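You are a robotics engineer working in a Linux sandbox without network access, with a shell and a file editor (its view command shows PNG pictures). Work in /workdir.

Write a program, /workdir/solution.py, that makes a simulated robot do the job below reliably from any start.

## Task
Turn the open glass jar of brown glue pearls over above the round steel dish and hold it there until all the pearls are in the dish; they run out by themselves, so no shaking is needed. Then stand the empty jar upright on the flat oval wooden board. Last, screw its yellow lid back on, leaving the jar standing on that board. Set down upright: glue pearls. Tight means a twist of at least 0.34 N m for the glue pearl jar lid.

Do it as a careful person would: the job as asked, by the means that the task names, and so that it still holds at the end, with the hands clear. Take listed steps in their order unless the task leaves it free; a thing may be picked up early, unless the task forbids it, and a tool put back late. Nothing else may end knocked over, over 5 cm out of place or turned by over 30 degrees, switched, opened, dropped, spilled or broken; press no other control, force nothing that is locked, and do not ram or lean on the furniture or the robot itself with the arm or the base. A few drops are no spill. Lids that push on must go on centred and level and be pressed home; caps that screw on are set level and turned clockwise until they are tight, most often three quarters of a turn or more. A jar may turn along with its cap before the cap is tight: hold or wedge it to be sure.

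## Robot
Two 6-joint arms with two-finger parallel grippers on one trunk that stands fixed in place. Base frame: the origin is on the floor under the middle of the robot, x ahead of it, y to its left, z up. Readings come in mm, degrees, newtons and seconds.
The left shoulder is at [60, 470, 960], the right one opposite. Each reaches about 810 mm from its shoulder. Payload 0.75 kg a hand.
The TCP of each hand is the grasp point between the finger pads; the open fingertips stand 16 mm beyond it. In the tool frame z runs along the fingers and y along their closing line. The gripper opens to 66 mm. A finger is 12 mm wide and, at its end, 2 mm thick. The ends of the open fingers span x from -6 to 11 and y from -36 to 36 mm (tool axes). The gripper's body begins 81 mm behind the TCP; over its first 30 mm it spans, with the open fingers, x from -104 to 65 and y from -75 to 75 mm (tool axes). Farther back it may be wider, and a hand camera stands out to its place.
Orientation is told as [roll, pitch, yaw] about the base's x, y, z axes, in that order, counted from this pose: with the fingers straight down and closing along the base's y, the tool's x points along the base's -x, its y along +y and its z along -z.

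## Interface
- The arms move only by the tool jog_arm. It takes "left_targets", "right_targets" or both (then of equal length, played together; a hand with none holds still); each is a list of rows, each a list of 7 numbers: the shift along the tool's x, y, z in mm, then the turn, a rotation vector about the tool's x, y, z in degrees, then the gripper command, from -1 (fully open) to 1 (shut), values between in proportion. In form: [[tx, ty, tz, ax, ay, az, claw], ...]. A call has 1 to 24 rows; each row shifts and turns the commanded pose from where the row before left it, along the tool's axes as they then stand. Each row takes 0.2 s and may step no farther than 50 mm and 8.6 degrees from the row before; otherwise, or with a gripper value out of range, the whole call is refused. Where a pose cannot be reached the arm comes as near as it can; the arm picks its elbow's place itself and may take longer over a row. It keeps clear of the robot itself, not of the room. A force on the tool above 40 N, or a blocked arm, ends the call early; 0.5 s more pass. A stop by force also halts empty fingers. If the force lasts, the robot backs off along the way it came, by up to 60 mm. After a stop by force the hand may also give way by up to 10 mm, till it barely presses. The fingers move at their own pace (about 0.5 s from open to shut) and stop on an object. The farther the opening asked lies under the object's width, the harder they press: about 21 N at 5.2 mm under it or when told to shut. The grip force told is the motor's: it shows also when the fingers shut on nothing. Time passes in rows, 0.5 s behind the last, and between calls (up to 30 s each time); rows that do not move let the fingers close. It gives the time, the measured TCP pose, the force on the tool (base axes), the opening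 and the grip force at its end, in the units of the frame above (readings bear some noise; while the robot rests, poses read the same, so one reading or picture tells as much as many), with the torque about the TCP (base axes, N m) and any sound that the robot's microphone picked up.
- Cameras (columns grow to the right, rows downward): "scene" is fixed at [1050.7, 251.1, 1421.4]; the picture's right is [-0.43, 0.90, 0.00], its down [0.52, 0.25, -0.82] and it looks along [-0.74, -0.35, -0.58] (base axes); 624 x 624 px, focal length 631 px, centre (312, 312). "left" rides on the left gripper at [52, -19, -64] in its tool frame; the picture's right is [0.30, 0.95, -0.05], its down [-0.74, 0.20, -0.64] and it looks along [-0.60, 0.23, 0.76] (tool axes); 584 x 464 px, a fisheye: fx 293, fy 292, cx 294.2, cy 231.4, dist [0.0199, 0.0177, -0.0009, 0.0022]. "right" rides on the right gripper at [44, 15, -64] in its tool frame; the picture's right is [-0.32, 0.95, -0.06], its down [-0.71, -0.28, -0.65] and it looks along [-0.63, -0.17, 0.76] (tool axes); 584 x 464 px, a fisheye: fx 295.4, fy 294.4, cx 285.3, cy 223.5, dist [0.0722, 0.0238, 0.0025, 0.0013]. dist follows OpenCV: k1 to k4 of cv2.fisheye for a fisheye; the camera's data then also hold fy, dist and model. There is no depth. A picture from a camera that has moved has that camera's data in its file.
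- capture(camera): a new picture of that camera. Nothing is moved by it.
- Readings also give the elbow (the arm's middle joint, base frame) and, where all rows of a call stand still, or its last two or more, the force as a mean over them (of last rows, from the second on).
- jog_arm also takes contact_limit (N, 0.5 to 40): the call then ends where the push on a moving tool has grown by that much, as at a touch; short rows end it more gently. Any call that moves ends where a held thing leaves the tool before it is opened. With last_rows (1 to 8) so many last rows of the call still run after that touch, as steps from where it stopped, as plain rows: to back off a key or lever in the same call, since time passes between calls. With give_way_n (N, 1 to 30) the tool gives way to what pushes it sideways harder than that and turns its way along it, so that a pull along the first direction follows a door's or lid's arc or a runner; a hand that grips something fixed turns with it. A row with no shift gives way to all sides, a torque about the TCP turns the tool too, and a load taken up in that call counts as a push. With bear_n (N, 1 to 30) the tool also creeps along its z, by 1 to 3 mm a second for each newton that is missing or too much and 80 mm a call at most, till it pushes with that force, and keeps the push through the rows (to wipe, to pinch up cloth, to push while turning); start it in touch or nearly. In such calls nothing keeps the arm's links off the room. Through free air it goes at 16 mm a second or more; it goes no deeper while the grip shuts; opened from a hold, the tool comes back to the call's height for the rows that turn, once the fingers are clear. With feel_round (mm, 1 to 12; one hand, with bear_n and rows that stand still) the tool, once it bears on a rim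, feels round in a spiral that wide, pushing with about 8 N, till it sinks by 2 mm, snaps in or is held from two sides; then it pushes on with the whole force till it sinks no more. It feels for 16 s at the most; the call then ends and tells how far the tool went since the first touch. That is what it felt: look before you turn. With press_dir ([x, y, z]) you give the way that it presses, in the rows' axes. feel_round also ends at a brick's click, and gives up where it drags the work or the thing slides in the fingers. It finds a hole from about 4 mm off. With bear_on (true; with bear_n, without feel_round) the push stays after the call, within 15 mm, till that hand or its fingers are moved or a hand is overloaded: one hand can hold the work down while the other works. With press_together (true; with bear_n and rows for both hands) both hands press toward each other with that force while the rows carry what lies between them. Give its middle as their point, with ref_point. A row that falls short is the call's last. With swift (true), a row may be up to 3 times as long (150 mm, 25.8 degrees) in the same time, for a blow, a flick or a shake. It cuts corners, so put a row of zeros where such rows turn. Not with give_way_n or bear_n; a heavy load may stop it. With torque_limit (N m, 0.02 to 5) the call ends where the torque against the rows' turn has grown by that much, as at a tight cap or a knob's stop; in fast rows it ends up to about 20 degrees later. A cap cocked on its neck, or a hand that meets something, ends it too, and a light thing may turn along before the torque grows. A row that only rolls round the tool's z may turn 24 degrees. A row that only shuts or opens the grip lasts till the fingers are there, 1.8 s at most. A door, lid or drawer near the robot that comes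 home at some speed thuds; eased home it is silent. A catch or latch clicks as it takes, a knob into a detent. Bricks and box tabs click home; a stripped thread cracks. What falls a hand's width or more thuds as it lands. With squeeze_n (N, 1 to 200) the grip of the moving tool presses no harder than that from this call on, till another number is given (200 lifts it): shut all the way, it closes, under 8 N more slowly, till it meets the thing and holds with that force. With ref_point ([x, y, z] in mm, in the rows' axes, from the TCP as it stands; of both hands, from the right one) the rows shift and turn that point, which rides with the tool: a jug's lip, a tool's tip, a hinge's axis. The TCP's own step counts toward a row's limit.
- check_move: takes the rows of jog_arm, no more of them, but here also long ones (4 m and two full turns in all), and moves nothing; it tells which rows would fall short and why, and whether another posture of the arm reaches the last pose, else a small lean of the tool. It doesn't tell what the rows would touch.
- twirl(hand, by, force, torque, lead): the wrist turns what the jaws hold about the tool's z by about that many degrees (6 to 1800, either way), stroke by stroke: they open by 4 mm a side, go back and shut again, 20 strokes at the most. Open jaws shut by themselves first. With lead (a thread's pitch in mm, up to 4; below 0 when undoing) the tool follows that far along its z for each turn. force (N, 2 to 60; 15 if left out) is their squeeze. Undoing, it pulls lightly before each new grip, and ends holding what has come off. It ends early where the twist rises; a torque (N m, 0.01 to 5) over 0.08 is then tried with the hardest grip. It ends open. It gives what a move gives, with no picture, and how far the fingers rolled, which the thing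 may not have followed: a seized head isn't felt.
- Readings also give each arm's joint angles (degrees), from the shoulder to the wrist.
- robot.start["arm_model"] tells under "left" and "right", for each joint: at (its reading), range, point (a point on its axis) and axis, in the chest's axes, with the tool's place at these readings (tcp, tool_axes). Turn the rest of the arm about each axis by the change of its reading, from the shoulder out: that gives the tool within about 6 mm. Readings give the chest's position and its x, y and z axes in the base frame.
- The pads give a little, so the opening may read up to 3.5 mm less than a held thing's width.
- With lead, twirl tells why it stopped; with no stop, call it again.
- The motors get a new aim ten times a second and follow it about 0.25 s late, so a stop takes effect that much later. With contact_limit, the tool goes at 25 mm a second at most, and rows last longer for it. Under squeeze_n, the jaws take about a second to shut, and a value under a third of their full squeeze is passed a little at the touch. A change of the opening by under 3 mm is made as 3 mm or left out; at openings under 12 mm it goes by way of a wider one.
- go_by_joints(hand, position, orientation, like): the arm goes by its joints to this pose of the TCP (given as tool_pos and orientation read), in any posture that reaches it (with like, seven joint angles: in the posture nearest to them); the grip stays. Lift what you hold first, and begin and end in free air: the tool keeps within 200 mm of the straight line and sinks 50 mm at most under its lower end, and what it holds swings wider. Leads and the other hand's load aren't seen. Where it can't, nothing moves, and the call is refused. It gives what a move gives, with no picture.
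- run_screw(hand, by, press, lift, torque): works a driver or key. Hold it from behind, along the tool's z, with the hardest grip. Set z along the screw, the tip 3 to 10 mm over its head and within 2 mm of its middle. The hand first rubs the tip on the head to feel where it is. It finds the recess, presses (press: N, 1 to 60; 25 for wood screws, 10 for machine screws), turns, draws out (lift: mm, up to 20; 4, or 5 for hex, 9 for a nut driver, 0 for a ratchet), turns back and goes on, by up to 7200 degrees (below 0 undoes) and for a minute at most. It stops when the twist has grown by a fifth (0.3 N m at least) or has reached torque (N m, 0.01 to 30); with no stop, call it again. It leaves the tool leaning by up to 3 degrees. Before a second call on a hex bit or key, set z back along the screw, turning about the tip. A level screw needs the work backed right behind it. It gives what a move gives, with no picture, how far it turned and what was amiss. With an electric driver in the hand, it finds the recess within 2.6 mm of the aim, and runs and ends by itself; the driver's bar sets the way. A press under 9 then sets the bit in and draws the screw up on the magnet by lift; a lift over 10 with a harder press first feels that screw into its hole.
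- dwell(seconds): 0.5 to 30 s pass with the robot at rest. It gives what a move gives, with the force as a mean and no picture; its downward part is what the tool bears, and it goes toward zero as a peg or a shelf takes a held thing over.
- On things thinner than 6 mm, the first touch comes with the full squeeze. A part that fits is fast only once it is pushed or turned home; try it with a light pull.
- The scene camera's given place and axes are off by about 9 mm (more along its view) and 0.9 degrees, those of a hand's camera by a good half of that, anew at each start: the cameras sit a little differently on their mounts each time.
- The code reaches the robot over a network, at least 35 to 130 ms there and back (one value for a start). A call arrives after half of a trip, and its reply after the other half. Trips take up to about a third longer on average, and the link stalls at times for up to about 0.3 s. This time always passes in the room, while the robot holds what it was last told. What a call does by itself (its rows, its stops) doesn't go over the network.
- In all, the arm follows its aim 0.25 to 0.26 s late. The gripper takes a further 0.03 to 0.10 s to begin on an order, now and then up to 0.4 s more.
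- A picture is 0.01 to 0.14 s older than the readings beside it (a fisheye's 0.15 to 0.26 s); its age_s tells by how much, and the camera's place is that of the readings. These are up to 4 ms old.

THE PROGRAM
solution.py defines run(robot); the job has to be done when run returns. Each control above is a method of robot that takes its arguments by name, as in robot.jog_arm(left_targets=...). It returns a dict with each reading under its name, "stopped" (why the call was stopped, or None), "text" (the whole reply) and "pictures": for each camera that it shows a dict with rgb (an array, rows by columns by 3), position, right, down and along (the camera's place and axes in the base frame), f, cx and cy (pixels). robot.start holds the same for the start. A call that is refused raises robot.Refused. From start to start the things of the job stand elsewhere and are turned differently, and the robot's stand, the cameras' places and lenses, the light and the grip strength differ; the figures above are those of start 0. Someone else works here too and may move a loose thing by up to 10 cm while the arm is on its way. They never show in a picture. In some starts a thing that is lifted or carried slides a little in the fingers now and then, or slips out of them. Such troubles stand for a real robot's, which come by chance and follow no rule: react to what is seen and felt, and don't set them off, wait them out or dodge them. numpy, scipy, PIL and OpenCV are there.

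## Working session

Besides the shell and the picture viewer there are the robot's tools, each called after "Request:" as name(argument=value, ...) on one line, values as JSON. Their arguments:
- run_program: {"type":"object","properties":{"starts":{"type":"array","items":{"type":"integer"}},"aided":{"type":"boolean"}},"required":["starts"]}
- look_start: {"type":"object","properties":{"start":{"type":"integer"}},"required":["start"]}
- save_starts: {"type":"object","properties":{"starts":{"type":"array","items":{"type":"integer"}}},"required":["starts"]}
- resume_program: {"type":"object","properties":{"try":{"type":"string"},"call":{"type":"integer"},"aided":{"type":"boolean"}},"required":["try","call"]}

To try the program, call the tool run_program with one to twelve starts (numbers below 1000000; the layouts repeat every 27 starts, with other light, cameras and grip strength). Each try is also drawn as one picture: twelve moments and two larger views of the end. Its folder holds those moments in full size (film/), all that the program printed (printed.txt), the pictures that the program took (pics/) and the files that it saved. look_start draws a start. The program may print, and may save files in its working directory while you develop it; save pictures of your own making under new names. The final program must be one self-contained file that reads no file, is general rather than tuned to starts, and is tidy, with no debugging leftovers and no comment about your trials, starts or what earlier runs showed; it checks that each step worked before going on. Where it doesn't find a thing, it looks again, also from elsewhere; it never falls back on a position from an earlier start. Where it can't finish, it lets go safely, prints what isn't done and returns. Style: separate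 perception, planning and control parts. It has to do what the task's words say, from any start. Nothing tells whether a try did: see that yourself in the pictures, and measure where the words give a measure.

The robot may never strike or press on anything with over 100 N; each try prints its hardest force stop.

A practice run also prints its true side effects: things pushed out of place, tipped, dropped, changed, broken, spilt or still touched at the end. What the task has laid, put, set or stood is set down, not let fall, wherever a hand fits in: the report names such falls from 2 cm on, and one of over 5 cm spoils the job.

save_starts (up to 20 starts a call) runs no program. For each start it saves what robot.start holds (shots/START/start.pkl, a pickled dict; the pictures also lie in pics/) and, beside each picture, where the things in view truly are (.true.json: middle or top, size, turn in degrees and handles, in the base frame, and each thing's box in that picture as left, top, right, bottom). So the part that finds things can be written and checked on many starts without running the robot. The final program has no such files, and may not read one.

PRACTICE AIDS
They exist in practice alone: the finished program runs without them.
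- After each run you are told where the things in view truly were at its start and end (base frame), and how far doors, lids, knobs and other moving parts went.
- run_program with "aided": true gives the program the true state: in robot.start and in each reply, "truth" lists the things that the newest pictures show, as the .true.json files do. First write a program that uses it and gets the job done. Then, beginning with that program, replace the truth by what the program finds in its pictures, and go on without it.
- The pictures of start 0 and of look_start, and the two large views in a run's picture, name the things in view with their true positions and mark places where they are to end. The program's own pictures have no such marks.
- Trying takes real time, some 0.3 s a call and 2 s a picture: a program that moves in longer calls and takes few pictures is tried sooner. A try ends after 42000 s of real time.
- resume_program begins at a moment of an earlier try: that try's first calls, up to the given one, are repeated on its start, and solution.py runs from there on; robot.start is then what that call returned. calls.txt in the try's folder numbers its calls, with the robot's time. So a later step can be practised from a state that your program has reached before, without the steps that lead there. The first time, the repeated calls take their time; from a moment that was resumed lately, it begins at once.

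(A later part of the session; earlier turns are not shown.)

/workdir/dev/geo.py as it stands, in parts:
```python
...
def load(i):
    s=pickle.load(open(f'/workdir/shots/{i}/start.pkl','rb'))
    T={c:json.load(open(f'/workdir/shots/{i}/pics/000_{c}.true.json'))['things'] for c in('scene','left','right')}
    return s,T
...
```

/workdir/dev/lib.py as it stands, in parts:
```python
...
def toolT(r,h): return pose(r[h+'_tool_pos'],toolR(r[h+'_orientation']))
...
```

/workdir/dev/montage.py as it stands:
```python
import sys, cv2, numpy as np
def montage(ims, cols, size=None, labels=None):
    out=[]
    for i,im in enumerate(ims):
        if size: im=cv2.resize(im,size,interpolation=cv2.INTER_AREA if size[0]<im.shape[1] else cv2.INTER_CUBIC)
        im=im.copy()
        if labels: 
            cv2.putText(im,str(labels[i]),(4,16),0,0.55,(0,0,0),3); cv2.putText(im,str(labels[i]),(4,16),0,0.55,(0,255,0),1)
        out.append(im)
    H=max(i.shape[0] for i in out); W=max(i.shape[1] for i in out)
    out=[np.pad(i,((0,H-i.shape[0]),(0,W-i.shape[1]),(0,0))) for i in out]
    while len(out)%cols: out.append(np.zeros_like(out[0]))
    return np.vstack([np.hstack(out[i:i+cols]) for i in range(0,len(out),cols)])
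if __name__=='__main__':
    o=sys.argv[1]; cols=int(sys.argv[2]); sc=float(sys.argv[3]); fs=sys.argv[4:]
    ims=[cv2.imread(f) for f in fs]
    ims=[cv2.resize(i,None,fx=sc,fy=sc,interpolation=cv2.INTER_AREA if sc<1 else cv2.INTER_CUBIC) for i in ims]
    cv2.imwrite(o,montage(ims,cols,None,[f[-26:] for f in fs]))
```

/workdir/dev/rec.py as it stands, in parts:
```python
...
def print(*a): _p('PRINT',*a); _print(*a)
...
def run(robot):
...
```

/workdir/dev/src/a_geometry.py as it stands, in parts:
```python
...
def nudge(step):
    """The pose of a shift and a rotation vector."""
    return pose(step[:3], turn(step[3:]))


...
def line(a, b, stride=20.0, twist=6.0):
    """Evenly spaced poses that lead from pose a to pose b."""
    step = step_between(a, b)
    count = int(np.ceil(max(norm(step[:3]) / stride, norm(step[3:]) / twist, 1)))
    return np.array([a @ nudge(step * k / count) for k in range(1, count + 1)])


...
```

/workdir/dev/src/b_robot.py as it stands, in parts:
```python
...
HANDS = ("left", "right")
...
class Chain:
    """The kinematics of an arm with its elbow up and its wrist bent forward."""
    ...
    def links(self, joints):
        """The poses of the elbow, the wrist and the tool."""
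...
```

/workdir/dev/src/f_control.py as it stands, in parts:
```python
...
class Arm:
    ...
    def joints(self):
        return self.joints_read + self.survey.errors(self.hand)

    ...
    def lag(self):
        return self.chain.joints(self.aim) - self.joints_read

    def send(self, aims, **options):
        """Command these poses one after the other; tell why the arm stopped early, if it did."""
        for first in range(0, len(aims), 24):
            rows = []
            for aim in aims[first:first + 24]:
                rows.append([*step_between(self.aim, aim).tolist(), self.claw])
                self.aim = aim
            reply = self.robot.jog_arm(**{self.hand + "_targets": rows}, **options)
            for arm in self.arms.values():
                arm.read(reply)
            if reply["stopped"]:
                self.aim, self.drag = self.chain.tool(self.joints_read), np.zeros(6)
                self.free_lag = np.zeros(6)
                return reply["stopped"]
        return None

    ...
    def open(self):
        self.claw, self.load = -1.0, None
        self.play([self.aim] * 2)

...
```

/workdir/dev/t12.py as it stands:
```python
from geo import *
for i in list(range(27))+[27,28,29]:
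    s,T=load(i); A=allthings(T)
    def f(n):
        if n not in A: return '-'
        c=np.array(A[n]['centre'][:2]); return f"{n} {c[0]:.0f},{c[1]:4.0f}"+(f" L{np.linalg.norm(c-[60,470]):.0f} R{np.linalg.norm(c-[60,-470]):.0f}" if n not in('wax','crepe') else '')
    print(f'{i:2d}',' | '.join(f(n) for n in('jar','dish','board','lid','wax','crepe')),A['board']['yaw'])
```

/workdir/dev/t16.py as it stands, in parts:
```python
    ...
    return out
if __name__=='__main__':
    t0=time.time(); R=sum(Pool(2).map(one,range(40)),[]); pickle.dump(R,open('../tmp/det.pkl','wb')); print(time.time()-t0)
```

```bash
cd /workdir/dev; cat rec.py lib.py vw.py
```

```text
# ---- development recorder ----
import pickle as _pk, functools as _ft
np.set_printoptions(precision=1,suppress=True,linewidth=220)
_N={'glue pearl jar':'jar','screw dish':'dish','oval beech plaque':'board','glue pearl jar lid':'lid'}
_G=dict(truth={},views=[],ev=[])
class _Rec:
    def __init__(s, robot):
        s.r=robot; s.start=robot.start; s.Refused=robot.Refused; s.log=[('start',{},robot.start)]; s.note(robot.start)
    def note(s,o): _G['truth'].update({_N.get(t['name'],t['name']):t for t in o.get('truth',[])})
    def __getattr__(s, n):
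        f=getattr(s.r,n)
        def g(**k):
            try: o=f(**k)
            except s.r.Refused as e:
                print('REFUSED',n,e); raise
            s.log.append((n,k,o)); s.note(o)
            if o.get('stopped'): _p('STOP',o['stopped'][:230],{a:b for a,b in o.items() if 'went' in a})
            for l in o.get('text','').split('\n'):
                if 'sound' in l or 'heard' in l or 'thud' in l: _p('SOUND',l[:150])
            return o
        return g
_F=open('dbg.txt','w')
def _p(*a): _print(f"[{len(_G['r'].log)-1}]",*a,file=_F,flush=True)
_print=print
def print(*a): _p('PRINT',*a); _print(*a)
def _tr(*names): return ' '.join(f"{n}{[int(x) for x in t['centre']]}y{t['yaw']:.0f}t{t['tilt']}" for n,t in _G['truth'].items() if n in names)
def _wrap(cls,name,after=None,before=None):
    f=getattr(cls,name)
    @_ft.wraps(f)
    def g(*a,**k):
        if before: before(*a,**k)
        r=f(*a,**k)
        if after: after(r,*a,**k)
        return r
    setattr(cls,name,g)
def _look(v,e,camera,*a,**k): v.cam=camera; v.call=len(_G['r'].log)-1; v.idx=len(_G['views']); _G['views'].append(v)
_wrap(Eyes,'look',_look)
def _learn(ok,S,v,sh,f):
    W=v.place@f.seen; t=_G['truth'].get(sh.name); P=S.place(sh)[:3,3]
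    _G['ev'].append((v.idx,'learn',[k for k,x in globals().items() if x is sh][0],f.seen,ok))
    _p(f"  {v.cam[0]}#{v.idx} {sh.name} {'ok' if ok else 'REJ'} v{f.in_view:.2f} s{f.support:.2f} q{quality(v,sh,f):.2f} top",apply(W,UP*sh.high)-UP*sh.high,'n',np.degrees(W[:2,2]),'->',P,'err',P-[*t['centre'][:2],t['foot_top_z'][0]] if t else '')
_wrap(Survey,'learn',_learn)
def _sight(ok,e,cam,sh,*a,**k):
    v=_G['views'][-1]
    if not ok:
        _p(f'  {v.cam[0]}#{v.idx} {sh.name} NOT SEEN'); _G['ev'].append((v.idx,'miss',[k for k,x in globals().items() if x is sh][0],inv(v.place)@e.survey.place(sh),False))
_wrap(Eyes,'sight',_sight)
def _load(ok,e,arm):
    v=_G['views'][-1]; ok=bool(ok); sh,H=arm.load,arm.held; W=arm.place@H; _G['ev'].append((v.idx,'load',[k for k,x in globals().items() if x is sh][0],inv(v.place)@W,ok))
    _p(f"  {v.cam[0]}#{v.idx} load {sh.name} {'ok' if ok else 'NOT SEEN'} w{arm.opening}",apply(H,UP*(94 if sh is JAR else 14.5)),f'pitch {tilt(H)-90:.1f} roll {np.degrees(H[1,2]):.1f} tilt {tilt(W):.1f}',_tr(sh.name))
_wrap(Eyes,'sight_load',_load)
def _st(tag):
    def f(r,arm,*a,**k):
        R=[x[2] for x in _G['r'].log if 't' in x[2]][-1]
        _p(f"{tag} {arm.hand[0]} t{R['t']:.0f}",'' if r is None else round(float(r),2),arm.place[:3,3],'F',np.round(R[arm.hand+'_force']).astype(int),'w',[x.opening for x in arm.arms.values()],_tr('jar','lid'))
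    return f
for _n in('settle','shut','open','relax','seat','twist','lower'): _wrap(Arm,_n,_st(_n))
for _n in('find_things','take_jar','pour','stand_jar','take_lid','hold_jar','set_lid','screw'): _wrap(Job,_n,None,lambda *a,_n=_n,**k:_p('=====',_n))
_run=run
def run(robot):
    r=_G['r']=_Rec(robot)
    try: _run(r)
    except Exception as e:
        import traceback; _p(traceback.format_exc()); print('CRASH',repr(e)[:200])
    finally:
        _pk.dump([(n,k,{a:b for a,b in o.items() if a!='pictures'}) for n,k,o in r.log],open('log.pkl','wb'))
        _pk.dump(([(v.cam,v.call,{a:b for a,b in v.picture.items() if a!='rgb'},v.place,cv2.imencode('.png',np.minimum(v.depth,60000).astype(np.uint16))[1]) for v in _G['views']],_G['ev']),open('views.pkl','wb'))
import glob
from geo import json,pickle,sys,load,loadlog,captures,allthings,short,draw,toolR,IDX
from montage import montage
for f in sorted(glob.glob('/workdir/dev/src/*.py')): exec(compile(open(f).read(),f,'exec'))
SH={'jar':JAR,'lid':LID,'dish':DISH,'board':BOARD}
def tpose(o): return pose([*o['centre'][:2],o['foot_top_z'][0]],turn(UP*o['yaw']))
def toolT(r,h): return pose(r[h+'_tool_pos'],toolR(r[h+'_orientation']))
def overlay(view,items,sc=1,crop=None):
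    im=cv2.resize(view.picture['rgb'][...,::-1],None,fx=sc,fy=sc,interpolation=cv2.INTER_CUBIC)
    for shape,seen in items:
        _,px,n,_=view.trace(shape,seen)
        for u in px:
            if np.abs(u).max()<5000: cv2.circle(im,tuple(np.round(((u+.5)*sc-.5)*16).astype(int).tolist()),14,(255,0,0),-1,cv2.LINE_AA,4)
    if crop:
        c=np.clip((px.mean(0)*sc).astype(int),0,im.shape[1::-1]); im=np.pad(im,((crop,crop),(crop,crop),(0,0)))[c[1]:c[1]+2*crop,c[0]:c[0]+2*crop]
    return im
def loadviews(run):
    d=glob.glob(f'/workdir/runs/{run}*')[0] if '_' not in run else f'/workdir/runs/{run.replace("_","_start")}'
    V,ev=pickle.load(open(d+'/views.pkl','rb')); files=sorted(f for f in glob.glob(d+'/pics/*.png') if '/000_' not in f); out=[]
    assert len(files)==len(V),(len(files),len(V))
    class Lazy:
        def __len__(s): return len(V)
        def __getitem__(s,i):
            cam,call,p,place,op=V[i]; v=View(dict(p,rgb=cv2.imread(files[i])[...,::-1])); v.place=place; v.depth=cv2.imdecode(op,-1).astype(np.float32); v.cam=cam; v.call=call; v.ev=[e for e in ev if e[0]==i]; return v
    return Lazy(),ev
from lib import *
# cols scale run:idx,idx
ims=[];lab=[]; sc=float(sys.argv[2])
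for a in sys.argv[3:]:
    run,ix=a.split(':'); V,_=loadviews(run)
    for t in ix.split(','):
      for j in (range(int(t.split('-')[0]),int(t.split('-')[1])+1) if '-' in t else [int(t)]):
        v=V[j]; im=overlay(v,[(globals()[e[2]],e[3]) for e in v.ev],1); cs,_=cv2.findContours(np.uint8(v.depth>5000),cv2.RETR_LIST,cv2.CHAIN_APPROX_SIMPLE); cv2.drawContours(im,cs,-1,(0,160,0),1)
        if v.cam=='scene': im=cv2.resize(im,(584,584))[60:524]
        ims.append(cv2.resize(im,None,fx=sc,fy=sc,interpolation=cv2.INTER_AREA)); lab.append(f'{run} {v.cam[0]}#{j}')
cv2.imwrite('../tmp/m.jpg',montage(ims,int(sys.argv[1]),None,lab))
```

```bash
cd /workdir/runs; ls | tail -30; cat 020_start0/dbg.txt | cut -c1-220
```

```text
003_start0
004_start0
005_start0
005_start1
005_start2
005_start7
006_start1
007_start1
008_start1
009_start1
010_start1
011_start1
012_start1
013_start1
014_start1
015_start1
015_start2
015_start3
016_start1
017_start1
018_start1
019_start1
020_start0
020_start14
020_start2
020_start26
020_start5
020_start7
[0] ===== find_things
[7]   s#2 jar ok v1.00 s1.00 q1.00 top [414.4 -51.2 803.3] n [-1.1  0.5] -> [410.8 -51.9 801.4] err [ 0.8 -4.9 -2.6]
[7]   r#1 jar ok v0.76 s1.00 q1.00 top [403.  -46.9 796.8] n [ 2.8 -0.5] -> [412.1 -50.5 799.9] err [ 2.1 -3.5 -4.1]
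[7]   r#4 jar ok v0.49 s1.00 q1.00 top [405.6 -34.2 790.9] n [ 0.6 -3.9] -> [413.8 -50.  803.1] err [ 3.8 -3.  -0.9]
[7]   l#0 jar ok v0.33 s0.95 q0.95 top [420.7 -34.1 788.9] n [ 1.1 -2.5] -> [414.5 -48.3 802.5] err [ 4.5 -1.3 -1.5]
[7]   s#2 lid ok v1.00 s0.99 q0.99 top [529.2 214.6 799.9] n [0.6 1.2] -> [531.1 215.4 801.8] err [ 6.1 -1.6 -2.2]
[7]   l#0 lid ok v1.00 s0.70 q0.70 top [537.3 216.2 810. ] n [-1.4  0.2] -> [529.8 216.  802.9] err [ 4.8 -1.  -1.1]
[7]   s#2 board ok v1.00 s1.00 q1.00 top [553.6  23.1 789.7] n [3.3 3.8] -> [565.1  29.2 800.8] err [ 4.1  1.2 -3.2]
[7]   r#4 board ok v1.00 s0.96 q0.96 top [567.3  35.8 797.8] n [-2.3 -1.4] -> [566.1  27.3 800.6] err [ 5.1 -0.7 -3.4]
[7]   l#3 board ok v1.00 s0.89 q0.89 top [566.7  19.7 790.9] n [-0.6  2.5] -> [566.   24.8 800.6] err [ 5.  -3.2 -3.4]
[7]   l#0 board ok v0.65 s0.81 q0.81 top [564.1  27.  800.8] n [-0.4 -0.1] -> [565.5  24.9 800.1] err [ 4.5 -3.1 -3.9]
[7]   r#1 board ok v0.46 s0.94 q0.94 top [570.6  30.3 789.5] n [-2.2  0.9] -> [564.8  24.8 800.3] err [ 3.8 -3.2 -3.7]
[7]   s#2 dish ok v1.00 s1.00 q1.00 top [ 641.1 -204.6  798.1] n [1.  1.6] -> [ 643.2 -202.2  799.8] err [ 4.2 -3.2 -4.2]
[7]   r#1 dish ok v1.00 s1.00 q1.00 top [ 643.6 -203.5  799.2] n [-0.1 -0.6] -> [ 642.9 -202.5  799.5] err [ 3.9 -3.5 -4.5]
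[7]   r#4 dish ok v1.00 s1.00 q1.00 top [ 646.2 -202.9  798.2] n [-0.3  0. ] -> [ 643.  -203.2  799.2] err [ 4.  -4.2 -4.8]
[7] ===== take_jar
[11]   r#5 jar ok v1.00 s1.00 q1.00 top [414.9 -47.7 803.5] n [ 0.6 -0.5] -> [416.1 -50.4 798.6] err [ 6.1 -3.4 -5.4]
[13] settle r t29 2.19 [411.2 -96.2 899.2] F [-12  -6   5] w [66.0, 66.0] jar[410, -47, 853]y-23t0 lid[525, 217, 811]y-51t0
[14]   r#6 jar ok v1.00 s0.94 q0.94 top [415.3 -52.  801. ] n [-0.3  0.5] -> [415.4 -50.9 800.2] err [ 5.4 -3.9 -3.8]
[20] settle r t35 0.6 [414.3 -57.4 893.1] F [ 4  2 -9] w [66.0, 66.0] jar[410, -47, 853]y-23t0 lid[525, 217, 811]y-51t0
[21]   r#7 jar ok v1.00 s0.99 q0.99 top [415.7 -50.8 800.6] n [-0.2  0.6] -> [415.5 -50.8 800.4] err [ 5.5 -3.8 -3.6]
[22] shut r t37  [415.1 -57.6 893.5] F [ 6  3 -2] w [66.0, 53.3] jar[410, -48, 853]y-23t0 lid[525, 217, 811]y-51t0
[23]   r#8 load jar ok w53.3 [ 3.5 -0.6  5.8] pitch 22.3 roll -0.9 tilt 0.9 jar[410, -48, 853]y-23t0
[25]   r#9 load jar ok w53.3 [ 3.5 -0.6  5.8] pitch 22.2 roll -0.9 tilt 1.3 jar[407, -49, 895]y-23t1
[25] ===== pour
[26]   s#10 dish ok v1.00 s0.99 q0.99 top [ 644.8 -201.1  801.6] n [0.6 1.4] -> [ 644.  -201.8  800.1] err [ 5.  -2.8 -3.9]
[27]   r#11 dish NOT SEEN
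[29]   r#12 load jar ok w53.3 [ 3.4 -0.7  5.9] pitch 22.4 roll -1.0 tilt 2.1 jar[642, -196, 919]y-48t2
[30]   r#13 dish ok v0.39 s1.00 q1.00 top [ 644.3 -204.5  797. ] n [3.  0.1] -> [ 643.1 -202.6  800.1] err [ 4.1 -3.6 -3.9]
[31]   s#14 dish ok v0.69 s0.96 q0.96 top [ 644.4 -200.8  801.5] n [0.2 0.5] -> [ 643.  -202.2  800. ] err [ 4.  -3.2 -4. ]
[32] settle r t46 0.49 [ 640.1 -208.5  946.7] F [4 1 3] w [66.0, 53.3] jar[640, -200, 907]y-47t1 lid[525, 217, 811]y-51t0
[34]   s#15 dish ok v0.58 s0.98 q0.98 top [ 634.1 -210.3  788.4] n [1.4 2. ] -> [ 642.9 -201.7  799.9] err [ 3.9 -2.7 -4.1]
[35]   r#16 load jar ok w53.0 [ 1.4 -0.7  6.5] pitch 23.3 roll -1.3 tilt 65.1 jar[697, -208, 894]y-34t64
[36] settle r t52 2.18 [ 656.4 -210.3  910.9] F [17  3 -6] w [66.0, 53.0] jar[696, -208, 895]y-36t65 lid[525, 217, 811]y-51t0
[41]   r#17 load jar ok w53.0 [ 1.3 -0.5  6.5] pitch 23.4 roll -0.6 tilt 163.1 jar[647, -183, 964]y164t163
[45]   r#19 load jar ok w53.0 [ 1.1 -0.5  6.8] pitch 23.5 roll -0.3 tilt 0.4 jar[640, -201, 893]y-46t1
[45] ===== stand_jar
[46]   s#20 board ok v1.00 s0.98 q0.98 top [555.7  21.5 788.6] n [2.9 3.4] -> [564.8  25.7 799.5] err [ 3.8 -2.3 -4.5]
[47]   l#21 board ok v1.00 s0.93 q0.93 top [572.8  19.6 791.1] n [-0.6  3. ] -> [564.9  25.8 799.2] err [ 3.9 -2.2 -4.8]
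[49]   r#22 load jar ok w53.0 [-1.9 -0.2  7.4] pitch 24.9 roll 0.3 tilt 1.9 jar[563, 46, 916]y-35t1
[50]   s#23 board ok v0.88 s0.98 q0.98 top [557.7  22.3 790.7] n [3.3 2.3] -> [564.9  26.  798.9] err [ 3.9 -2.  -5.1]
[51]   l#24 board ok v0.88 s0.93 q0.93 top [571.7  18.8 791.3] n [-0.6  3. ] -> [564.8  26.1 798.7] err [ 3.8 -1.9 -5.3]
[52]   r#25 board ok v0.44 s1.00 q1.00 top [565.6  26.5 802.6] n [0.2 0.1] -> [564.7  25.9 798.7] err [ 3.7 -2.1 -5.3]
[55] settle r t89 1.26 [563.2  39.6 931.3] F [3 3 1] w [66.0, 53.0] jar[561, 48, 888]y-35t1 lid[525, 217, 811]y-51t0
[56]   r#26 load jar ok w53.0 [-1.9 -0.2  7.4] pitch 25.1 roll 0.2 tilt 0.3 jar[561, 48, 888]y-35t1
[56] PRINT pearls False
[60] lower r t93 13.26 [563.9  38.7 917.8] F [3 0 5] w [66.0, 53.0] jar[562, 47, 875]y-40t0 lid[525, 217, 811]y-51t0
[61] relax r t94  [564.1  38.7 917.7] F [8 8 0] w [66.0, 53.0] jar[563, 47, 875]y-40t0 lid[525, 217, 811]y-51t0
[62] open r t96  [564.   38.1 917.2] F [-6 -5  1] w [66.0, 66.0] jar[563, 47, 875]y-40t0 lid[525, 217, 811]y-51t0
[64]   r#27 jar ok v1.00 s0.96 q0.96 top [566.8  44.9 818.8] n [-0.1 -0.2] -> [566.8  45.  820.8] err [ 3.8 -2.  -5.2]
[65] ===== take_lid
[67]   l#28 lid ok v0.49 s1.00 q1.00 top [531.1 212.8 804.4] n [ 1.1 -1.1] -> [529.5 213.3 799.6] err [ 4.5 -3.7 -4.4]
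[69] settle l t108 0.92 [527.2 213.  845.5] F [ 4 -4  2] w [66.0, 66.0] jar[563, 47, 875]y-40t0 lid[525, 217, 811]y-51t0
[70]   l#29 lid ok v1.00 s0.74 q0.72 top [530.5 213.6 800.5] n [0.7 0.3] -> [530.4 212.9 799.9] err [ 5.4 -4.1 -4.1]
[73] settle l t111 0.39 [528.4 213.1 821.9] F [-5  4  5] w [66.0, 66.0] jar[563, 47, 875]y-40t0 lid[525, 217, 811]y-51t0
[74]   l#30 lid NOT SEEN
[75]   s#31 lid ok v0.79 s1.00 q1.00 top [531.1 213.1 801.1] n [-0.   0.6] -> [530.3 213.  799.9] err [ 5.3 -4.  -4.1]
[76] shut l t113  [529.  212.6 822.5] F [-2  2  4] w [59.5, 66.0] jar[563, 47, 875]y-40t0 lid[526, 217, 812]y-51t0
[77]   l#32 load lid ok w59.5 [ 3.6 -0.3  6. ] pitch 49.7 roll 0.5 tilt 0.6 lid[526, 217, 812]y-51t0
[79]   l#33 load lid NOT SEEN w59.5 [ 3.6 -0.3  6. ] pitch 49.7 roll 0.5 tilt 1.0 lid[523, 218, 846]y-51t1
[79] ===== hold_jar
[82]   r#34 jar NOT SEEN
[83]   s#35 jar ok v1.00 s1.00 q1.00 top [563.7  42.4 818.8] n [-0.4  0.7] -> [567.1  44.  822.1] err [ 4.1 -3.  -3.9]
[88] settle r t131 0.72 [548.7   4.7 915.5] F [ 18  13 -10] w [59.5, 66.0] jar[563, 47, 875]y-40t0 lid[523, 218, 846]y-51t1
[89]   r#36 jar ok v1.00 s0.81 q0.76 top [568.5  44.6 822.3] n [-0.3 -0.3] -> [567.4  44.3 822. ] err [ 4.4 -2.7 -4. ]
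[98] settle r t139 2.74 [565.3  36.8 915.4] F [ 4  4 -1] w [59.5, 66.0] jar[563, 47, 875]y-40t0 lid[523, 218, 846]y-51t1
[99]   r#37 jar ok v0.74 s0.77 q0.77 top [566.5  40.5 820. ] n [-0.1 -1.9] -> [565.9  42.8 821.7] err [ 2.9 -4.2 -4.3]
[104] settle r t144 1.13 [563.6  35.7 913.3] F [-2 -2 -3] w [59.5, 66.0] jar[563, 47, 875]y-40t0 lid[523, 218, 846]y-51t1
[105]   r#38 jar ok v0.83 s0.88 q0.77 top [566.5  45.2 823.4] n [-0.5  0.2] -> [566.4  43.6 821.7] err [ 3.4 -3.4 -4.3]
[108] lower r t147 13.9 [563.5  36.  915.6] F [ 0 -1  4] w [59.5, 66.0] jar[563, 47, 875]y-40t0 lid[523, 218, 846]y-51t1
[109] shut r t148  [563.2  36.4 916.6] F [-6 -8  5] w [59.5, 53.0] jar[563, 47, 875]y-40t0 lid[523, 218, 846]y-51t1
[110]   r#39 jar ok v0.66 s0.74 q0.74 top [566.   41.1 820.1] n [-0.  -1.8] -> [566.   42.9 821.4] err [ 3.  -4.1 -4.6]
[110] ===== set_lid
[113]   l#40 load lid NOT SEEN w59.5 [ 3.6 -0.3  6. ] pitch 49.7 roll 0.5 tilt 0.5 lid[605, 43, 1003]y-70t2
[114]   l#41 jar NOT SEEN
[117] settle l t161 2.14 [584.5  35.9 957.1] F [ 4 -6 -6] w [59.5, 53.0] jar[563, 47, 875]y-40t0 lid[583, 41, 949]y-71t1
[118]   l#42 jar NOT SEEN
[125] settle l t168 5.19 [567.3  43.9 953.5] F [ 3 -1  5] w [59.5, 53.0] jar[563, 48, 875]y-40t0 lid[566, 49, 944]y-71t2
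[126]   l#43 load lid NOT SEEN w59.5 [ 3.6 -0.3  6. ] pitch 49.7 roll 0.5 tilt 0.8 lid[566, 49, 944]y-71t2
[129] settle l t172 0.78 [565.5  44.  943.9] F [ 7 -7  7] w [59.5, 53.0] jar[563, 47, 875]y-40t0 lid[564, 49, 935]y-71t1
[132] lower l t174 15.27 [566.7  42.8 944.1] F [ 6 -3 10] w [59.5, 53.0] jar[564, 47, 875]y-41t0 lid[566, 47, 935]y-72t2
[134] STOP stopped in row 3 (left hand): the force on the tool changed by as much as was asked; the commanded pose now lies on the row's line, as far along as the tool got {}
[134] seat l t192  [568.5  41.3 941.2] F [-8  8 -3] w [59.5, 53.3] jar[566, 44, 875]y-40t0 lid[567, 46, 933]y-72t1
[135]   l#44 jar NOT SEEN
[135] ===== screw
[136] twist l t193 -0.06 [568.9  40.8 940.9] F [ 17 -17   2] w [59.5, 53.3] jar[566, 44, 875]y-40t0 lid[568, 45, 933]y-82t1
[137] twist l t194 -0.0 [570.3  41.6 940.8] F [ 19 -16   2] w [59.5, 53.3] jar[566, 44, 875]y-40t0 lid[569, 46, 933]y-92t1
[138] twist l t196 -0.06 [566.5  39.7 944. ] F [-17  11  -1] w [59.5, 53.3] jar[566, 44, 875]y-40t0 lid[565, 44, 936]y-102t1
[139] twist l t197 -0.07 [566.   39.7 943.2] F [-20  13  -2] w [59.5, 53.3] jar[566, 44, 875]y-40t0 lid[564, 44, 935]y-112t1
[140] open l t198  [565.9  39.5 942.9] F [-19  13  -3] w [66.0, 53.3] jar[566, 44, 875]y-40t0 lid[565, 44, 933]y-112t3
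[141] open r t199  [566.2  33.7 915.9] F [ 4  4 -1] w [66.0, 66.0] jar[566, 44, 875]y-40t0 lid[567, 38, 927]y-118t21
[142] relax r t200  [568.9  31.2 917.1] F [ 8  7 -7] w [66.0, 66.0] jar[566, 44, 875]y-40t0 lid[567, 38, 927]y-118t21
[146] lower r t204 19.22 [569.4  31.6 920.7] F [-15 -12   5] w [66.0, 66.0] jar[566, 44, 875]y-40t0 lid[567, 38, 927]y-118t21
[147] shut r t205  [569.1  32.4 922.4] F [-9 -8  5] w [66.0, 60.1] jar[566, 44, 875]y-41t0 lid[567, 38, 928]y-118t21
[148]   r#45 jar NOT SEEN
[149]   l#46 jar NOT SEEN
[151]   l#47 jar NOT SEEN
[154] settle l t212 5.7 [560.7  38.9 931.7] F [  8 -17   3] w [66.0, 60.1] jar[566, 44, 875]y-41t0 lid[567, 39, 927]y-118t22
[155] shut l t213  [560.2  36.9 932.1] F [ 10 -24   5] w [60.5, 60.1] jar[566, 43, 875]y-40t1 lid[567, 39, 928]y-118t21
[156] twist l t215 0.51 [562.7  41.1 931.4] F [ 13 -23   3] w [60.5, 60.8] jar[568, 45, 875]y-47t0 lid[568, 42, 928]y-124t19
[157] twist l t217 0.5 [565.1  46.4 932. ] F [ 15 -20   4] w [60.5, 61.4] jar[569, 50, 875]y-53t0 lid[569, 46, 928]y-133t21
[158] twist l t218 0.48 [568.1  50.3 933.2] F [-19   8   2] w [60.5, 59.8] jar[571, 55, 875]y-59t0 lid[571, 50, 929]y-144t23
[159] twist l t220 0.56 [571.1  54.  934.6] F [-15   8   3] w [60.5, 58.3] jar[573, 58, 876]y-66t2 lid[573, 53, 930]y-154t25
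[160] open l t221  [572.8  55.6 935. ] F [-15   9   2] w [66.0, 58.3] jar[572, 58, 875]y-66t1 lid[572, 54, 930]y-154t25
[161] open r t222  [567.5  34.1 918.8] F [-8 -5  2] w [66.0, 66.0] jar[571, 58, 875]y-66t0 lid[571, 58, 923]y-137t0
[162] relax r t223  [567.7  34.  918.8] F [-2  1 -4] w [66.0, 66.0] jar[571, 58, 875]y-66t0 lid[571, 58, 923]y-137t0
[166] lower r t227 18.43 [568.1  34.2 919.9] F [-16 -11   5] w [66.0, 66.0] jar[571, 58, 875]y-66t0 lid[571, 58, 923]y-137t0
[167] shut r t228  [566.1  36.2 919.5] F [-16 -12   5] w [66.0, 58.3] jar[573, 59, 875]y-67t0 lid[573, 59, 923]y-139t0
[168]   r#48 jar NOT SEEN
[169]   l#49 jar ok v0.76 s0.96 q0.96 top [576.3  51.6 822.1] n [ 1.2 -0.5] -> [569.3  44.9 822.7] err [ -2.7 -14.1  -3.3]
[170] STOP stopped in row 5 (right hand): the held thing left the tool; the commanded pose is now the measured one {}
[170] Traceback (most recent call last):
  File "solution.py", line 1338, in run
    try: _run(r)
         ~~~~^^^
  File "solution.py", line 1274, in run
    step()
    ~~~~^^
  File "solution.py", line 1308, in g
    r=f(*a,**k)
  File "solution.py", line 1258, in screw
    arm.follow(arm.chain.joints(at(np.linspace(plan.first_yaw - turned, plan.first_yaw, 12))))
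    ~~~~~~~~~~^^^^^^^^^^^^^^^^^^^^^^^^^^^^^^^^^^^^^^^^^^^^^^^^^^^^^^^^^^^^^^^^^^^^^^^^^^^^^^^^
  File "solution.py", line 985, in follow
    self.play(aims[1:])
    ~~~~~~~~~^^^^^^^^^^
  File "solution.py", line 975, in play
    raise Trouble(stopped)
<run_path>.Trouble: stopped in row 5 (right hand): the held thing left the tool; the commanded pose is now the measured one

[170] PRINT CRASH Trouble('stopped in row 5 (right hand): the held thing left the tool; the commanded pose is now the measured one')
```

```bash
cd /workdir/runs; ls 020_start0 020_start0/film; cd ../dev; python3 t12.py | head -40
```

```text
020_start0:
calls.txt
dbg.txt
film
film.png
log.pkl
pics
printed.txt
solution.py
views.pkl

020_start0/film:
00_0s.png
01_18s.png
02_40s.png
03_51s.png
04_63s.png
05_76s.png
06_91s.png
07_110s.png
08_126s.png
09_154s.png
10_201s.png
11_231s.png
 0 jar 410, -47 L624 R549 | dish 639,-199 L885 R639 | board 561,  28 L668 R706 | lid 525, 217 L529 R830 | - | - 80.0
 1 jar 336,-169 L696 R408 | dish 458,-232 L807 R464 | board 453,  75 L557 R672 | lid 418, 257 L417 R810 | wax 566, -13 | - 111.0
 2 jar 436,-103 L685 R525 | dish 477,-255 L836 R469 | board 347,  20 L534 R568 | lid 459, 175 L496 R758 | wax 520, -55 | crepe 579, 200 92.0
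 3 jar 353,-141 L678 R441 | dish 634,-245 L917 R617 | board 505,  99 L579 R722 | lid 432, 208 L455 R773 | - | - -10.0
 4 jar 364,-142 L683 R447 | dish 451,-288 L853 R431 | board 356,  17 L541 R570 | lid 440, 216 L457 R784 | wax 521,  -3 | crepe 602, 233 -5.0
 5 jar 324, -60 L592 R488 | dish 382,-206 L749 R416 | board 356,  83 L487 R627 | lid 449, 259 L443 R826 | wax 517, -30 | - 18.0
 6 jar 482, -83 L696 R573 | dish 384,-219 L761 R410 | board 407, 131 L485 R694 | lid 442, 259 L436 R823 | wax 544,  74 | - 19.0
 7 jar 459,  80 L558 R679 | dish 369, 245 L382 R779 | board 506, -81 L709 R592 | lid 532,-264 L873 R515 | wax 344,  59 | crepe 416,-237 -75.0
 8 jar 386, -62 L624 R522 | dish 488,-311 L891 R457 | board 515,  48 L621 R689 | lid 479, 196 L501 R787 | wax 597,-103 | - -41.0
 9 jar 258,  -8 L517 R503 | dish 367,-134 L678 R455 | board 280, 128 L407 R637 | lid 412, 305 L389 R851 | wax 484,  38 | crepe 497, 326 -176.0
10 jar 499, 155 L540 R764 | dish 337, 169 L409 R696 | board 510, -68 L701 R603 | lid 500,-221 L819 R506 | wax 380,   2 | crepe 383,-267 164.0
11 jar 330,-224 L745 R365 | dish 545,-254 L871 R531 | board 439,  74 L548 R663 | lid 400, 236 L413 R784 | wax 503, -51 | crepe 530, 261 -109.0
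12 jar 475, 152 L523 R748 | dish 348, 175 L412 R706 | board 467, -22 L639 R605 | lid 518,-237 L842 R514 | wax 361, -15 | crepe 370,-306 144.0
13 jar 444,-268 L832 R434 | dish 652,-251 L933 R631 | board 508,  71 L600 R702 | lid 498, 219 L505 R816 | - | - 113.0
14 jar 351,  -5 L557 R549 | dish 638,-186 L874 R644 | board 444,  90 L540 R679 | lid 422, 228 L435 R786 | - | - 86.0
15 jar 380,-167 L713 R441 | dish 547,-187 L818 R563 | board 412,  81 L525 R654 | lid 432, 312 L404 R866 | wax 579,  70 | - 45.0
16 jar 339, -21 L565 R529 | dish 309,-176 L692 R385 | board 350,  95 L474 R635 | lid 400, 207 L430 R758 | wax 508,  -5 | - 10.0
17 jar 405,  -7 L589 R577 | dish 382,-143 L692 R459 | board 309, 127 L424 R647 | lid 414, 222 L432 R777 | wax 509,  -6 | crepe 558, 343 -6.0
18 jar 426, -84 L664 R532 | dish 530,-266 L873 R512 | board 378,  85 L499 R640 | lid 426, 228 L439 R788 | wax 540,-129 | crepe 531, 215 -169.0
19 jar 355,-163 L698 R426 | dish 531,-179 L802 R554 | board 440,  81 L544 R669 | lid 496, 216 L505 R813 | wax 571,  29 | - -31.0
20 jar 415,-340 L884 R378 | dish 550,-351 L956 R504 | board 403,  29 L559 R606 | - | wax 587,-200 | - -9.0
21 jar 462,  72 L566 R675 | dish 527, 208 L535 R823 | board 563, -93 L755 R629 | lid 555,-289 L906 R527 | wax 373,  85 | crepe 389,-223 31.0
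22 jar 334,  22 L525 R563 | dish 337,-140 L670 R431 | board 383, 177 L436 R723 | lid 424, 293 L405 R845 | wax 582, 131 | - 22.0
23 jar 539, -76 L726 R620 | dish 560,-238 L867 R551 | board 493,  83 L581 R702 | lid 441, 229 L451 R796 | - | - 74.0
24 jar 352,-158 L693 R427 | dish 596,-208 L864 R597 | board 494,  28 L619 R661 | lid 471, 182 L502 R771 | - | - -85.0
25 jar 452, -60 L659 R567 | dish 521,-241 L847 R515 | board 402, 130 L482 R691 | lid 463, 240 L464 R816 | wax 577,  -9 | - -34.0
26 jar 272, -76 L586 R447 | dish 521,-302 L899 R491 | board 348,  67 L495 R609 | lid 460, 181 L493 R764 | wax 565, -41 | crepe 583, 180 140.0
27 jar 410, -47 L624 R549 | dish 639,-199 L885 R639 | board 561,  28 L668 R706 | lid 525, 217 L529 R830 | - | - 80.0
28 jar 336,-169 L696 R408 | dish 458,-232 L807 R464 | board 453,  75 L557 R672 | lid 418, 257 L417 R810 | wax 566, -13 | - 111.0
29 jar 436,-104 L686 R525 | dish 477,-255 L836 R469 | board 347,  20 L534 R568 | lid 459, 175 L496 R758 | wax 520, -55 | crepe 579, 200 92.0
```

View /workdir/runs/020_start0/film/09_154s.png

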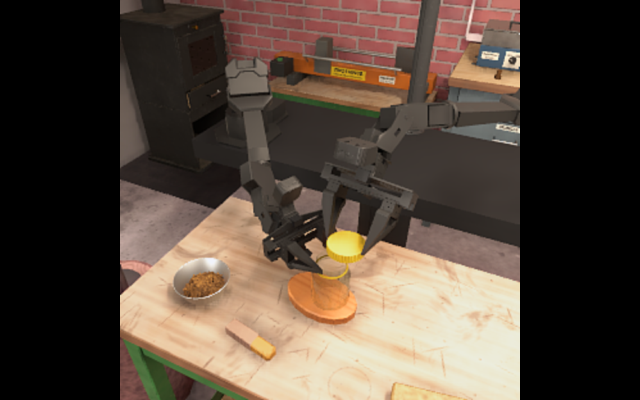

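```bash
cd /workdir/dev; python3 vw.py 3 0.8 020_0:30,33,34,38,40,41,42,43,44
```

```text
(no output)
```

View /workdir/tmp/m.jpg

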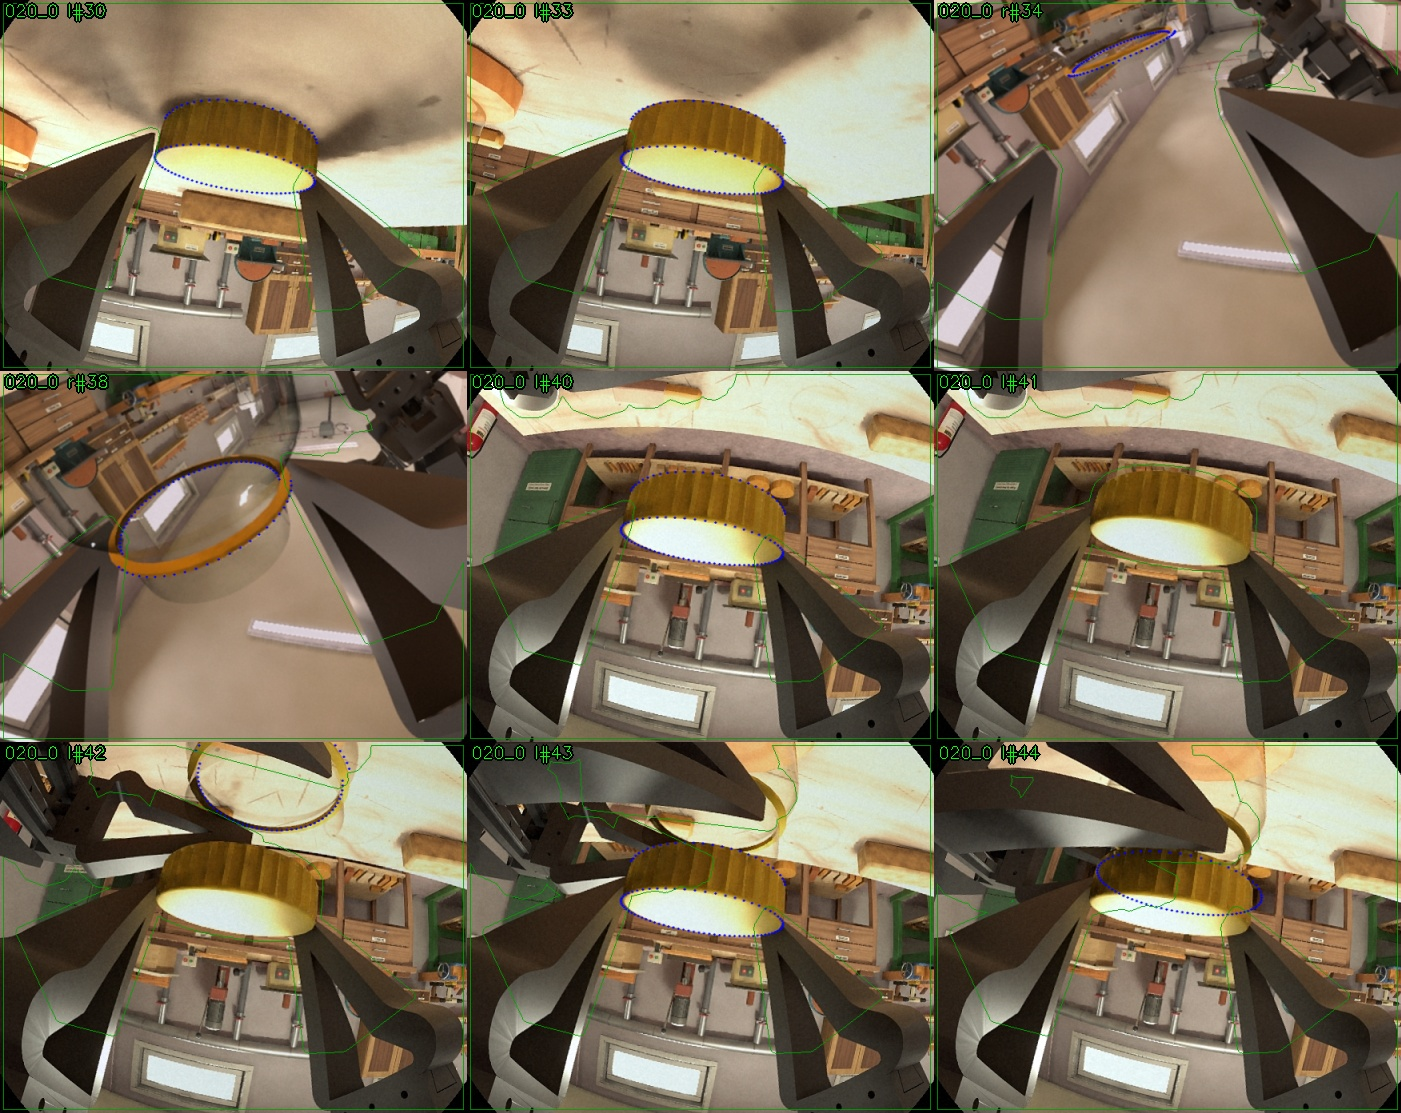

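```bash
cd /workdir/dev; cat lg.py | head -30; cat > jl.py <<'E'
from lib import *
# joint log: run hand from to
np.set_printoptions(precision=2,suppress=True,linewidth=220)
def jlog(run,h):
    L=pickle.load(open(f'/workdir/runs/{run.replace("_","_start")}/log.pkl','rb')); ch=Chain(h); aim=toolT(L[0][2],h); out=[]
    for i,(n,k,o) in enumerate(L):
        if h+'_tool_pos' not in o: continue
        rows=k.get(h+'_targets',[])
        for r in rows: aim=aim@nudge(np.array(r[:6]))
        T=toolT(o,h)
        if o.get('stopped') and rows: aim=T
        out.append((i,len(rows),ch.joints(aim),ch.joints(T),aim,T,o))
    return out
if __name__=='__main__':
    h=sys.argv[2]
    for i,n,qc,q,aim,T,o in jlog(sys.argv[1],h):
        if int(sys.argv[3])<=i<=int(sys.argv[4]): print(i,n,'q',q,'lag',qc-q,'pos',T[:3,3].round(1),'d',(aim-T)[:3,3].round(1),'F',np.round(o[h+'_force']).astype(int))
E
python3 jl.py 020_0 right 80 110
```

```text
from geo import *
L=loadlog(sys.argv[1]); a,b=(int(x) for x in sys.argv[2:4]); hs=sys.argv[4:] or ['left','right']
for i,(n,k,r) in list(enumerate(L))[a:b+1]:
    if 't' not in r: print(i,n,k if n=='capture' else ''); continue
    T={short(o['name']):o for o in r.get('truth',[])}
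    print(i,n[:3],{a[:5]:(len(b) if 'targ' in a else b) for a,b in k.items()},*[f"{h[0]} {r[h+'_tool_pos']} {r[h+'_orientation']} F{[round(x) for x in r[h+'_force']]} {r[h+'_torque'][2]} w{r[h+'_opening']}" for h in hs],*[f"{n}{[int(x) for x in T[n]['centre']]} {T[n]['yaw']:.0f} {T[n]['tilt']}" for n in('jar','lid') if n in T],(r['stopped'] or '')[:90])
80 24 q [ 33.51  34.17  87.86 115.1   41.09 -53.2 ] lag [-0.01  0.79  0.02  0.02  0.44 -0.55] pos [519.4 -23.1 982.7] d [-0.8  0.5 -7.9] F [3 2 6]
81 18 q [  33.53   44.16   88.55  138.77   53.   -151.64] lag [-0.03  0.66 -0.33 -0.02  0.34 -0.35] pos [537.3 -27.4 936.6] d [ 0.4  0.4 -4.1] F [-5 -4  5]
84 4 q [  35.7    50.04   79.43  139.66   49.09 -150.5 ] lag [ 0.04  0.37 -0.49 -0.06 -0.28  0.01] pos [550.5   3.  921.7] d [ 1.1  1.  -1.7] F [-15 -13   6]
85 1 q [  35.69   50.16   79.2   139.3    48.83 -150.02] lag [-0.03 -1.34 -0.43  0.14 -0.44 -0.3 ] pos [550.8   3.5 920.7] d [ 2.9  0.5 17.8] F [-9 -6 -4]
86 1 q [  35.61   50.16   79.18  139.22   48.71 -150.04] lag [-0.01 -1.76 -0.23  0.64 -0.48 -0.8 ] pos [551.6   2.8 920.3] d [ 3.4 -0.1 21.8] F [ 2  2 -8]
87 1 q [  35.58   49.88   79.19  140.29   48.37 -151.1 ] lag [ 0.11 -1.89 -0.   -0.04 -0.18 -0.03] pos [554.7   1.3 923.9] d [-0.   1.4 21.7] F [ 13   8 -10]
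88 1 q [  35.7    49.52   79.53  139.69   48.52 -150.35] lag [ 0.09 -1.67 -0.24 -0.52  0.17  0.19] pos [551.5   2.6 925.4] d [-0.9  2.2 21.2] F [ 18  13 -10]
90 4 q [  37.73   54.3    68.23  138.34   43.2  -146.76] lag [-0.14  0.67 -1.   -0.93  0.1   0.6 ] pos [565.4  36.1 932.8] d [ 1.3  1.1 -1.8] F [-18 -14   5]
91 1 q [  37.55   55.92   66.84  137.26   43.3  -145.77] lag [-0.32  0.1  -0.06 -0.25  0.28  0.03] pos [567.1  37.3 922. ] d [ 1.9 -2.3 -0.3] F [-18 -13   6]
92 1 q [  37.36   55.85   67.92  137.66   43.34 -145.86] lag [-0.18 -1.71  0.1   0.42  0.3  -0.66] pos [567.1  33.5 915.5] d [ 2.4 -1.3 21.9] F [ 18  15 -10]
93 1 q [  37.35   55.42   67.92  137.73   43.43 -146.04] lag [ 0.07 -1.79 -0.3   0.62  0.18 -0.97] pos [567.4  33.6 921.2] d [ 1.5  1.1 25.8] F [ 8  7 -8]
94 1 q [  37.37   55.37   67.94  138.08   43.41 -146.57] lag [ 0.21 -1.82 -0.5   0.47 -0.03 -0.76] pos [567.9  33.4 922. ] d [ 0.7  2.7 26.9] F [ 3  1 -6]
95 1 q [  37.71   55.37   67.98  138.69   43.42 -147.02] lag [ 0.01 -1.85 -0.7  -0.65 -0.17  0.11] pos [565.9  35.8 922.6] d [ 1.2  2.1 26.8] F [ 3  0 -7]
96 1 q [  37.65   55.27   67.82  137.75   43.3  -146.53] lag [-0.26 -1.78 -0.74 -0.5  -0.14  0.3 ] pos [565.4  36.3 923.4] d [ 3.8 -0.4 26.5] F [ 0  0 -8]
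97 1 q [  37.41   55.24   67.51  137.53   43.12 -145.7 ] lag [-0.17 -1.11 -0.47  0.3   0.1  -0.35] pos [568.1  34.8 925.3] d [ 3.2 -0.7 18.1] F [-5 -3 -5]
98 1 q [  37.43   55.22   67.56  137.77   43.15 -145.94] lag [-0.03 -0.25  0.05  0.46  0.44 -0.96] pos [568.2  34.7 925.6] d [ 0.3 -0.4  4.7] F [ 4  4 -1]
100 1 q [  37.3    55.29   68.07  137.96   43.96 -146.61] lag [-0.08 -0.34  0.5   0.81  0.43 -1.06] pos [567.1  33.1 923.6] d [ 0.4 -1.8  2.8] F [10  9 -1]
101 1 q [  37.3    55.21   68.82  139.28   44.27 -147.65] lag [-0.03 -0.89  0.2  -0.15  0.11 -0.13] pos [567.3  30.9 921.6] d [-0.2 -0.1  9.6] F [14 11 -4]
102 1 q [  37.28   55.23   68.77  138.32   44.   -146.58] lag [ 0.03 -0.83 -0.34 -0.55 -0.12 -0.07] pos [566.3  31.5 919.7] d [ 0.1  1.5 11.7] F [-4 -4 -2]
103 1 q [  37.29   55.24   68.4   137.13   43.65 -146.06] lag [ 0.09 -0.92 -0.22  0.64  0.19 -0.9 ] pos [565.5  33.  919.7] d [ 0.9  1.1 14.5] F [-9 -9 -1]
104 1 q [  37.34   55.22   68.35  138.48   43.68 -146.8 ] lag [ 0.1  -1.08  0.17  0.88  0.66 -0.84] pos [567.5  32.4 922.1] d [-0.4  0.6 15.2] F [-2 -2 -3]
106 1 q [  37.5    55.29   68.3   139.54   44.17 -147.64] lag [ 0.04 -0.12  0.04  0.08  0.3  -0.31] pos [567.3  33.2 924.5] d [-0.8  0.5  2.1] F [5 4 0]
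107 1 q [  37.54   55.23   68.39  139.81   44.21 -147.81] lag [ 0.04  0.23 -0.12  0.03  0.44 -0.42] pos [567.2  33.2 925.1] d [-0.9  0.7 -0.7] F [1 1 3]
108 1 q [  37.55   55.24   68.4   139.99   44.39 -148.  ] lag [ 0.06  0.51 -0.23  0.08  0.43 -0.5 ] pos [567.1  33.2 925.6] d [-0.9  1.  -3.2] F [ 0 -1  4]
109 3 q [  37.63   55.25   68.45  140.53   44.66 -148.56] lag [-0.02  0.49 -0.27 -0.46  0.15  0.06] pos [566.8  33.5 926.6] d [-0.6  0.7 -4.2] F [-6 -8  5]
```

```bash
cd /workdir/dev; cat > t22.py <<'E'
from jl import *
import matplotlib; matplotlib.use('Agg'); import matplotlib.pyplot as plt
runs=['019_1','020_0','020_2','020_5','020_7','020_14','020_26']
D=[]
for ri,run in enumerate(runs):
  L=pickle.load(open(f'/workdir/runs/{run.replace("_","_start")}/log.pkl','rb'))
  for h in HANDS:
    ch=Chain(h); J=jlog(run,h); ok=True
    for a,b in zip(J,J[1:]):
        i,n,qc,q,aim,T,o=b
        if not n: continue
        k=L[i][1]
        if 'bear_n' in k: break
        if o['stopped']: continue
        prev=aim@inv(nudge(np.array(k[h+'_targets'][-1][:6]))); dlast=qc-ch.joints(prev)
        dq=q-a[3]
        mv=(np.abs(dq)>0.12)&(np.sign(dq)==np.sign(dlast))&((n==1)|(np.abs(dlast)>0.3)&(np.abs(dq)>1))
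        D.append([ri,h=='left',n,o[h+'_opening'],*q,*(qc-q),*(np.sign(dq)*mv),*dq,*dlast])
D=np.array(D); np.save('../tmp/lag.npy',D); print(D.shape)
q=D[:,4:10]; lag=D[:,10:16]; s=D[:,16:22]
ch=Chain('left'); e,w,t=ch.links(q); r=lambda P:norm(P[:,:2,3]-ch.shoulder[:2],axis=1)
fig,ax=plt.subplots(2,3,figsize=(16,9))
for j,a in enumerate(ax.flat):
    m=s[:,j]!=0; x=r(w) if j<2 else (r(w)-r(e) if j==2 else q[:,j])
    for sg,mk in((1,'^'),(-1,'v')):
        m=s[:,j]==sg; a.scatter(x[m],lag[m,j],c=D[m,0],marker=mk,cmap='tab10',vmin=0,vmax=10,s=18)
    a.set_title(f'q{j+1}'); a.grid()
plt.tight_layout(); plt.savefig('../tmp/p.png',dpi=85)
E
python3 t22.py
```

```text
Traceback (most recent call last):
  File "/workdir/dev/t22.py", line 2, in <module>
    import matplotlib; matplotlib.use('Agg'); import matplotlib.pyplot as plt
    ^^^^^^^^^^^^^^^^^
ModuleNotFoundError: No module named 'matplotlib'
```

View /workdir/tmp/p.png

```text
The path /workdir/tmp/p.png does not exist. Please provide a valid path.
```

```bash
cd /workdir/dev; cat > plot.py <<'E'
import cv2, numpy as np
COL=[(180,119,31),(14,127,255),(44,160,44),(40,39,214),(189,103,148),(75,86,140),(194,119,227),(127,127,127),(34,189,188),(207,190,23)]
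def scatter(x,y,c,mk,title,W=520,H=400,ylim=None):
    im=np.full((H,W,3),255,np.uint8)
    if not len(x): return im
    x0,x1=x.min(),x.max(); y0,y1=ylim or (y.min(),y.max())
    X=lambda v:int(45+(v-x0)/(x1-x0+1e-9)*(W-60)); Y=lambda v:int(H-25-(v-y0)/(y1-y0+1e-9)*(H-50))
    def ticks(a,b):
        st=10**np.floor(np.log10((b-a)/4+1e-9)); st*=1 if (b-a)/st<9 else 2 if (b-a)/st<18 else 5
        return np.arange(np.ceil(a/st),np.floor(b/st)+1)*st
    for v in ticks(x0,x1): cv2.line(im,(X(v),20),(X(v),H-20),(225,)*3); cv2.putText(im,f'{v:g}',(X(v)-12,H-6),0,.4,(0,0,0))
    for v in ticks(y0,y1): cv2.line(im,(40,Y(v)),(W,Y(v)),(225,)*3 if abs(v)>1e-9 else (120,)*3); cv2.putText(im,f'{v:.3g}',(2,Y(v)+4),0,.4,(0,0,0))
    for a,b,k,m in zip(x,y,c,mk): cv2.drawMarker(im,(X(a),Y(b)),COL[int(k)%10],cv2.MARKER_TRIANGLE_UP if m>0 else cv2.MARKER_TRIANGLE_DOWN,7)
    cv2.putText(im,title,(50,14),0,.5,(0,0,0)); return im
def grid(ims,cols,f='../tmp/p.png'):
    ims=ims+[np.full_like(ims[0],255)]*(-len(ims)%cols); cv2.imwrite(f,np.vstack([np.hstack(ims[i:i+cols]) for i in range(0,len(ims),cols)]))
E
sed -i '/matplotlib/d; /^fig,ax/,$d' t22.py; cat >> t22.py <<'E'
from plot import *
ims=[]
for j in range(6):
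    m=s[:,j]!=0; x=r(w) if j<2 else (r(w)-r(e) if j==2 else q[:,j])
    ims.append(scatter(x[m],lag[m,j],D[m,0],s[m,j],f'q{j+1}'))
grid(ims,3)
E
python3 t22.py
```

```text
(530, 34)
```

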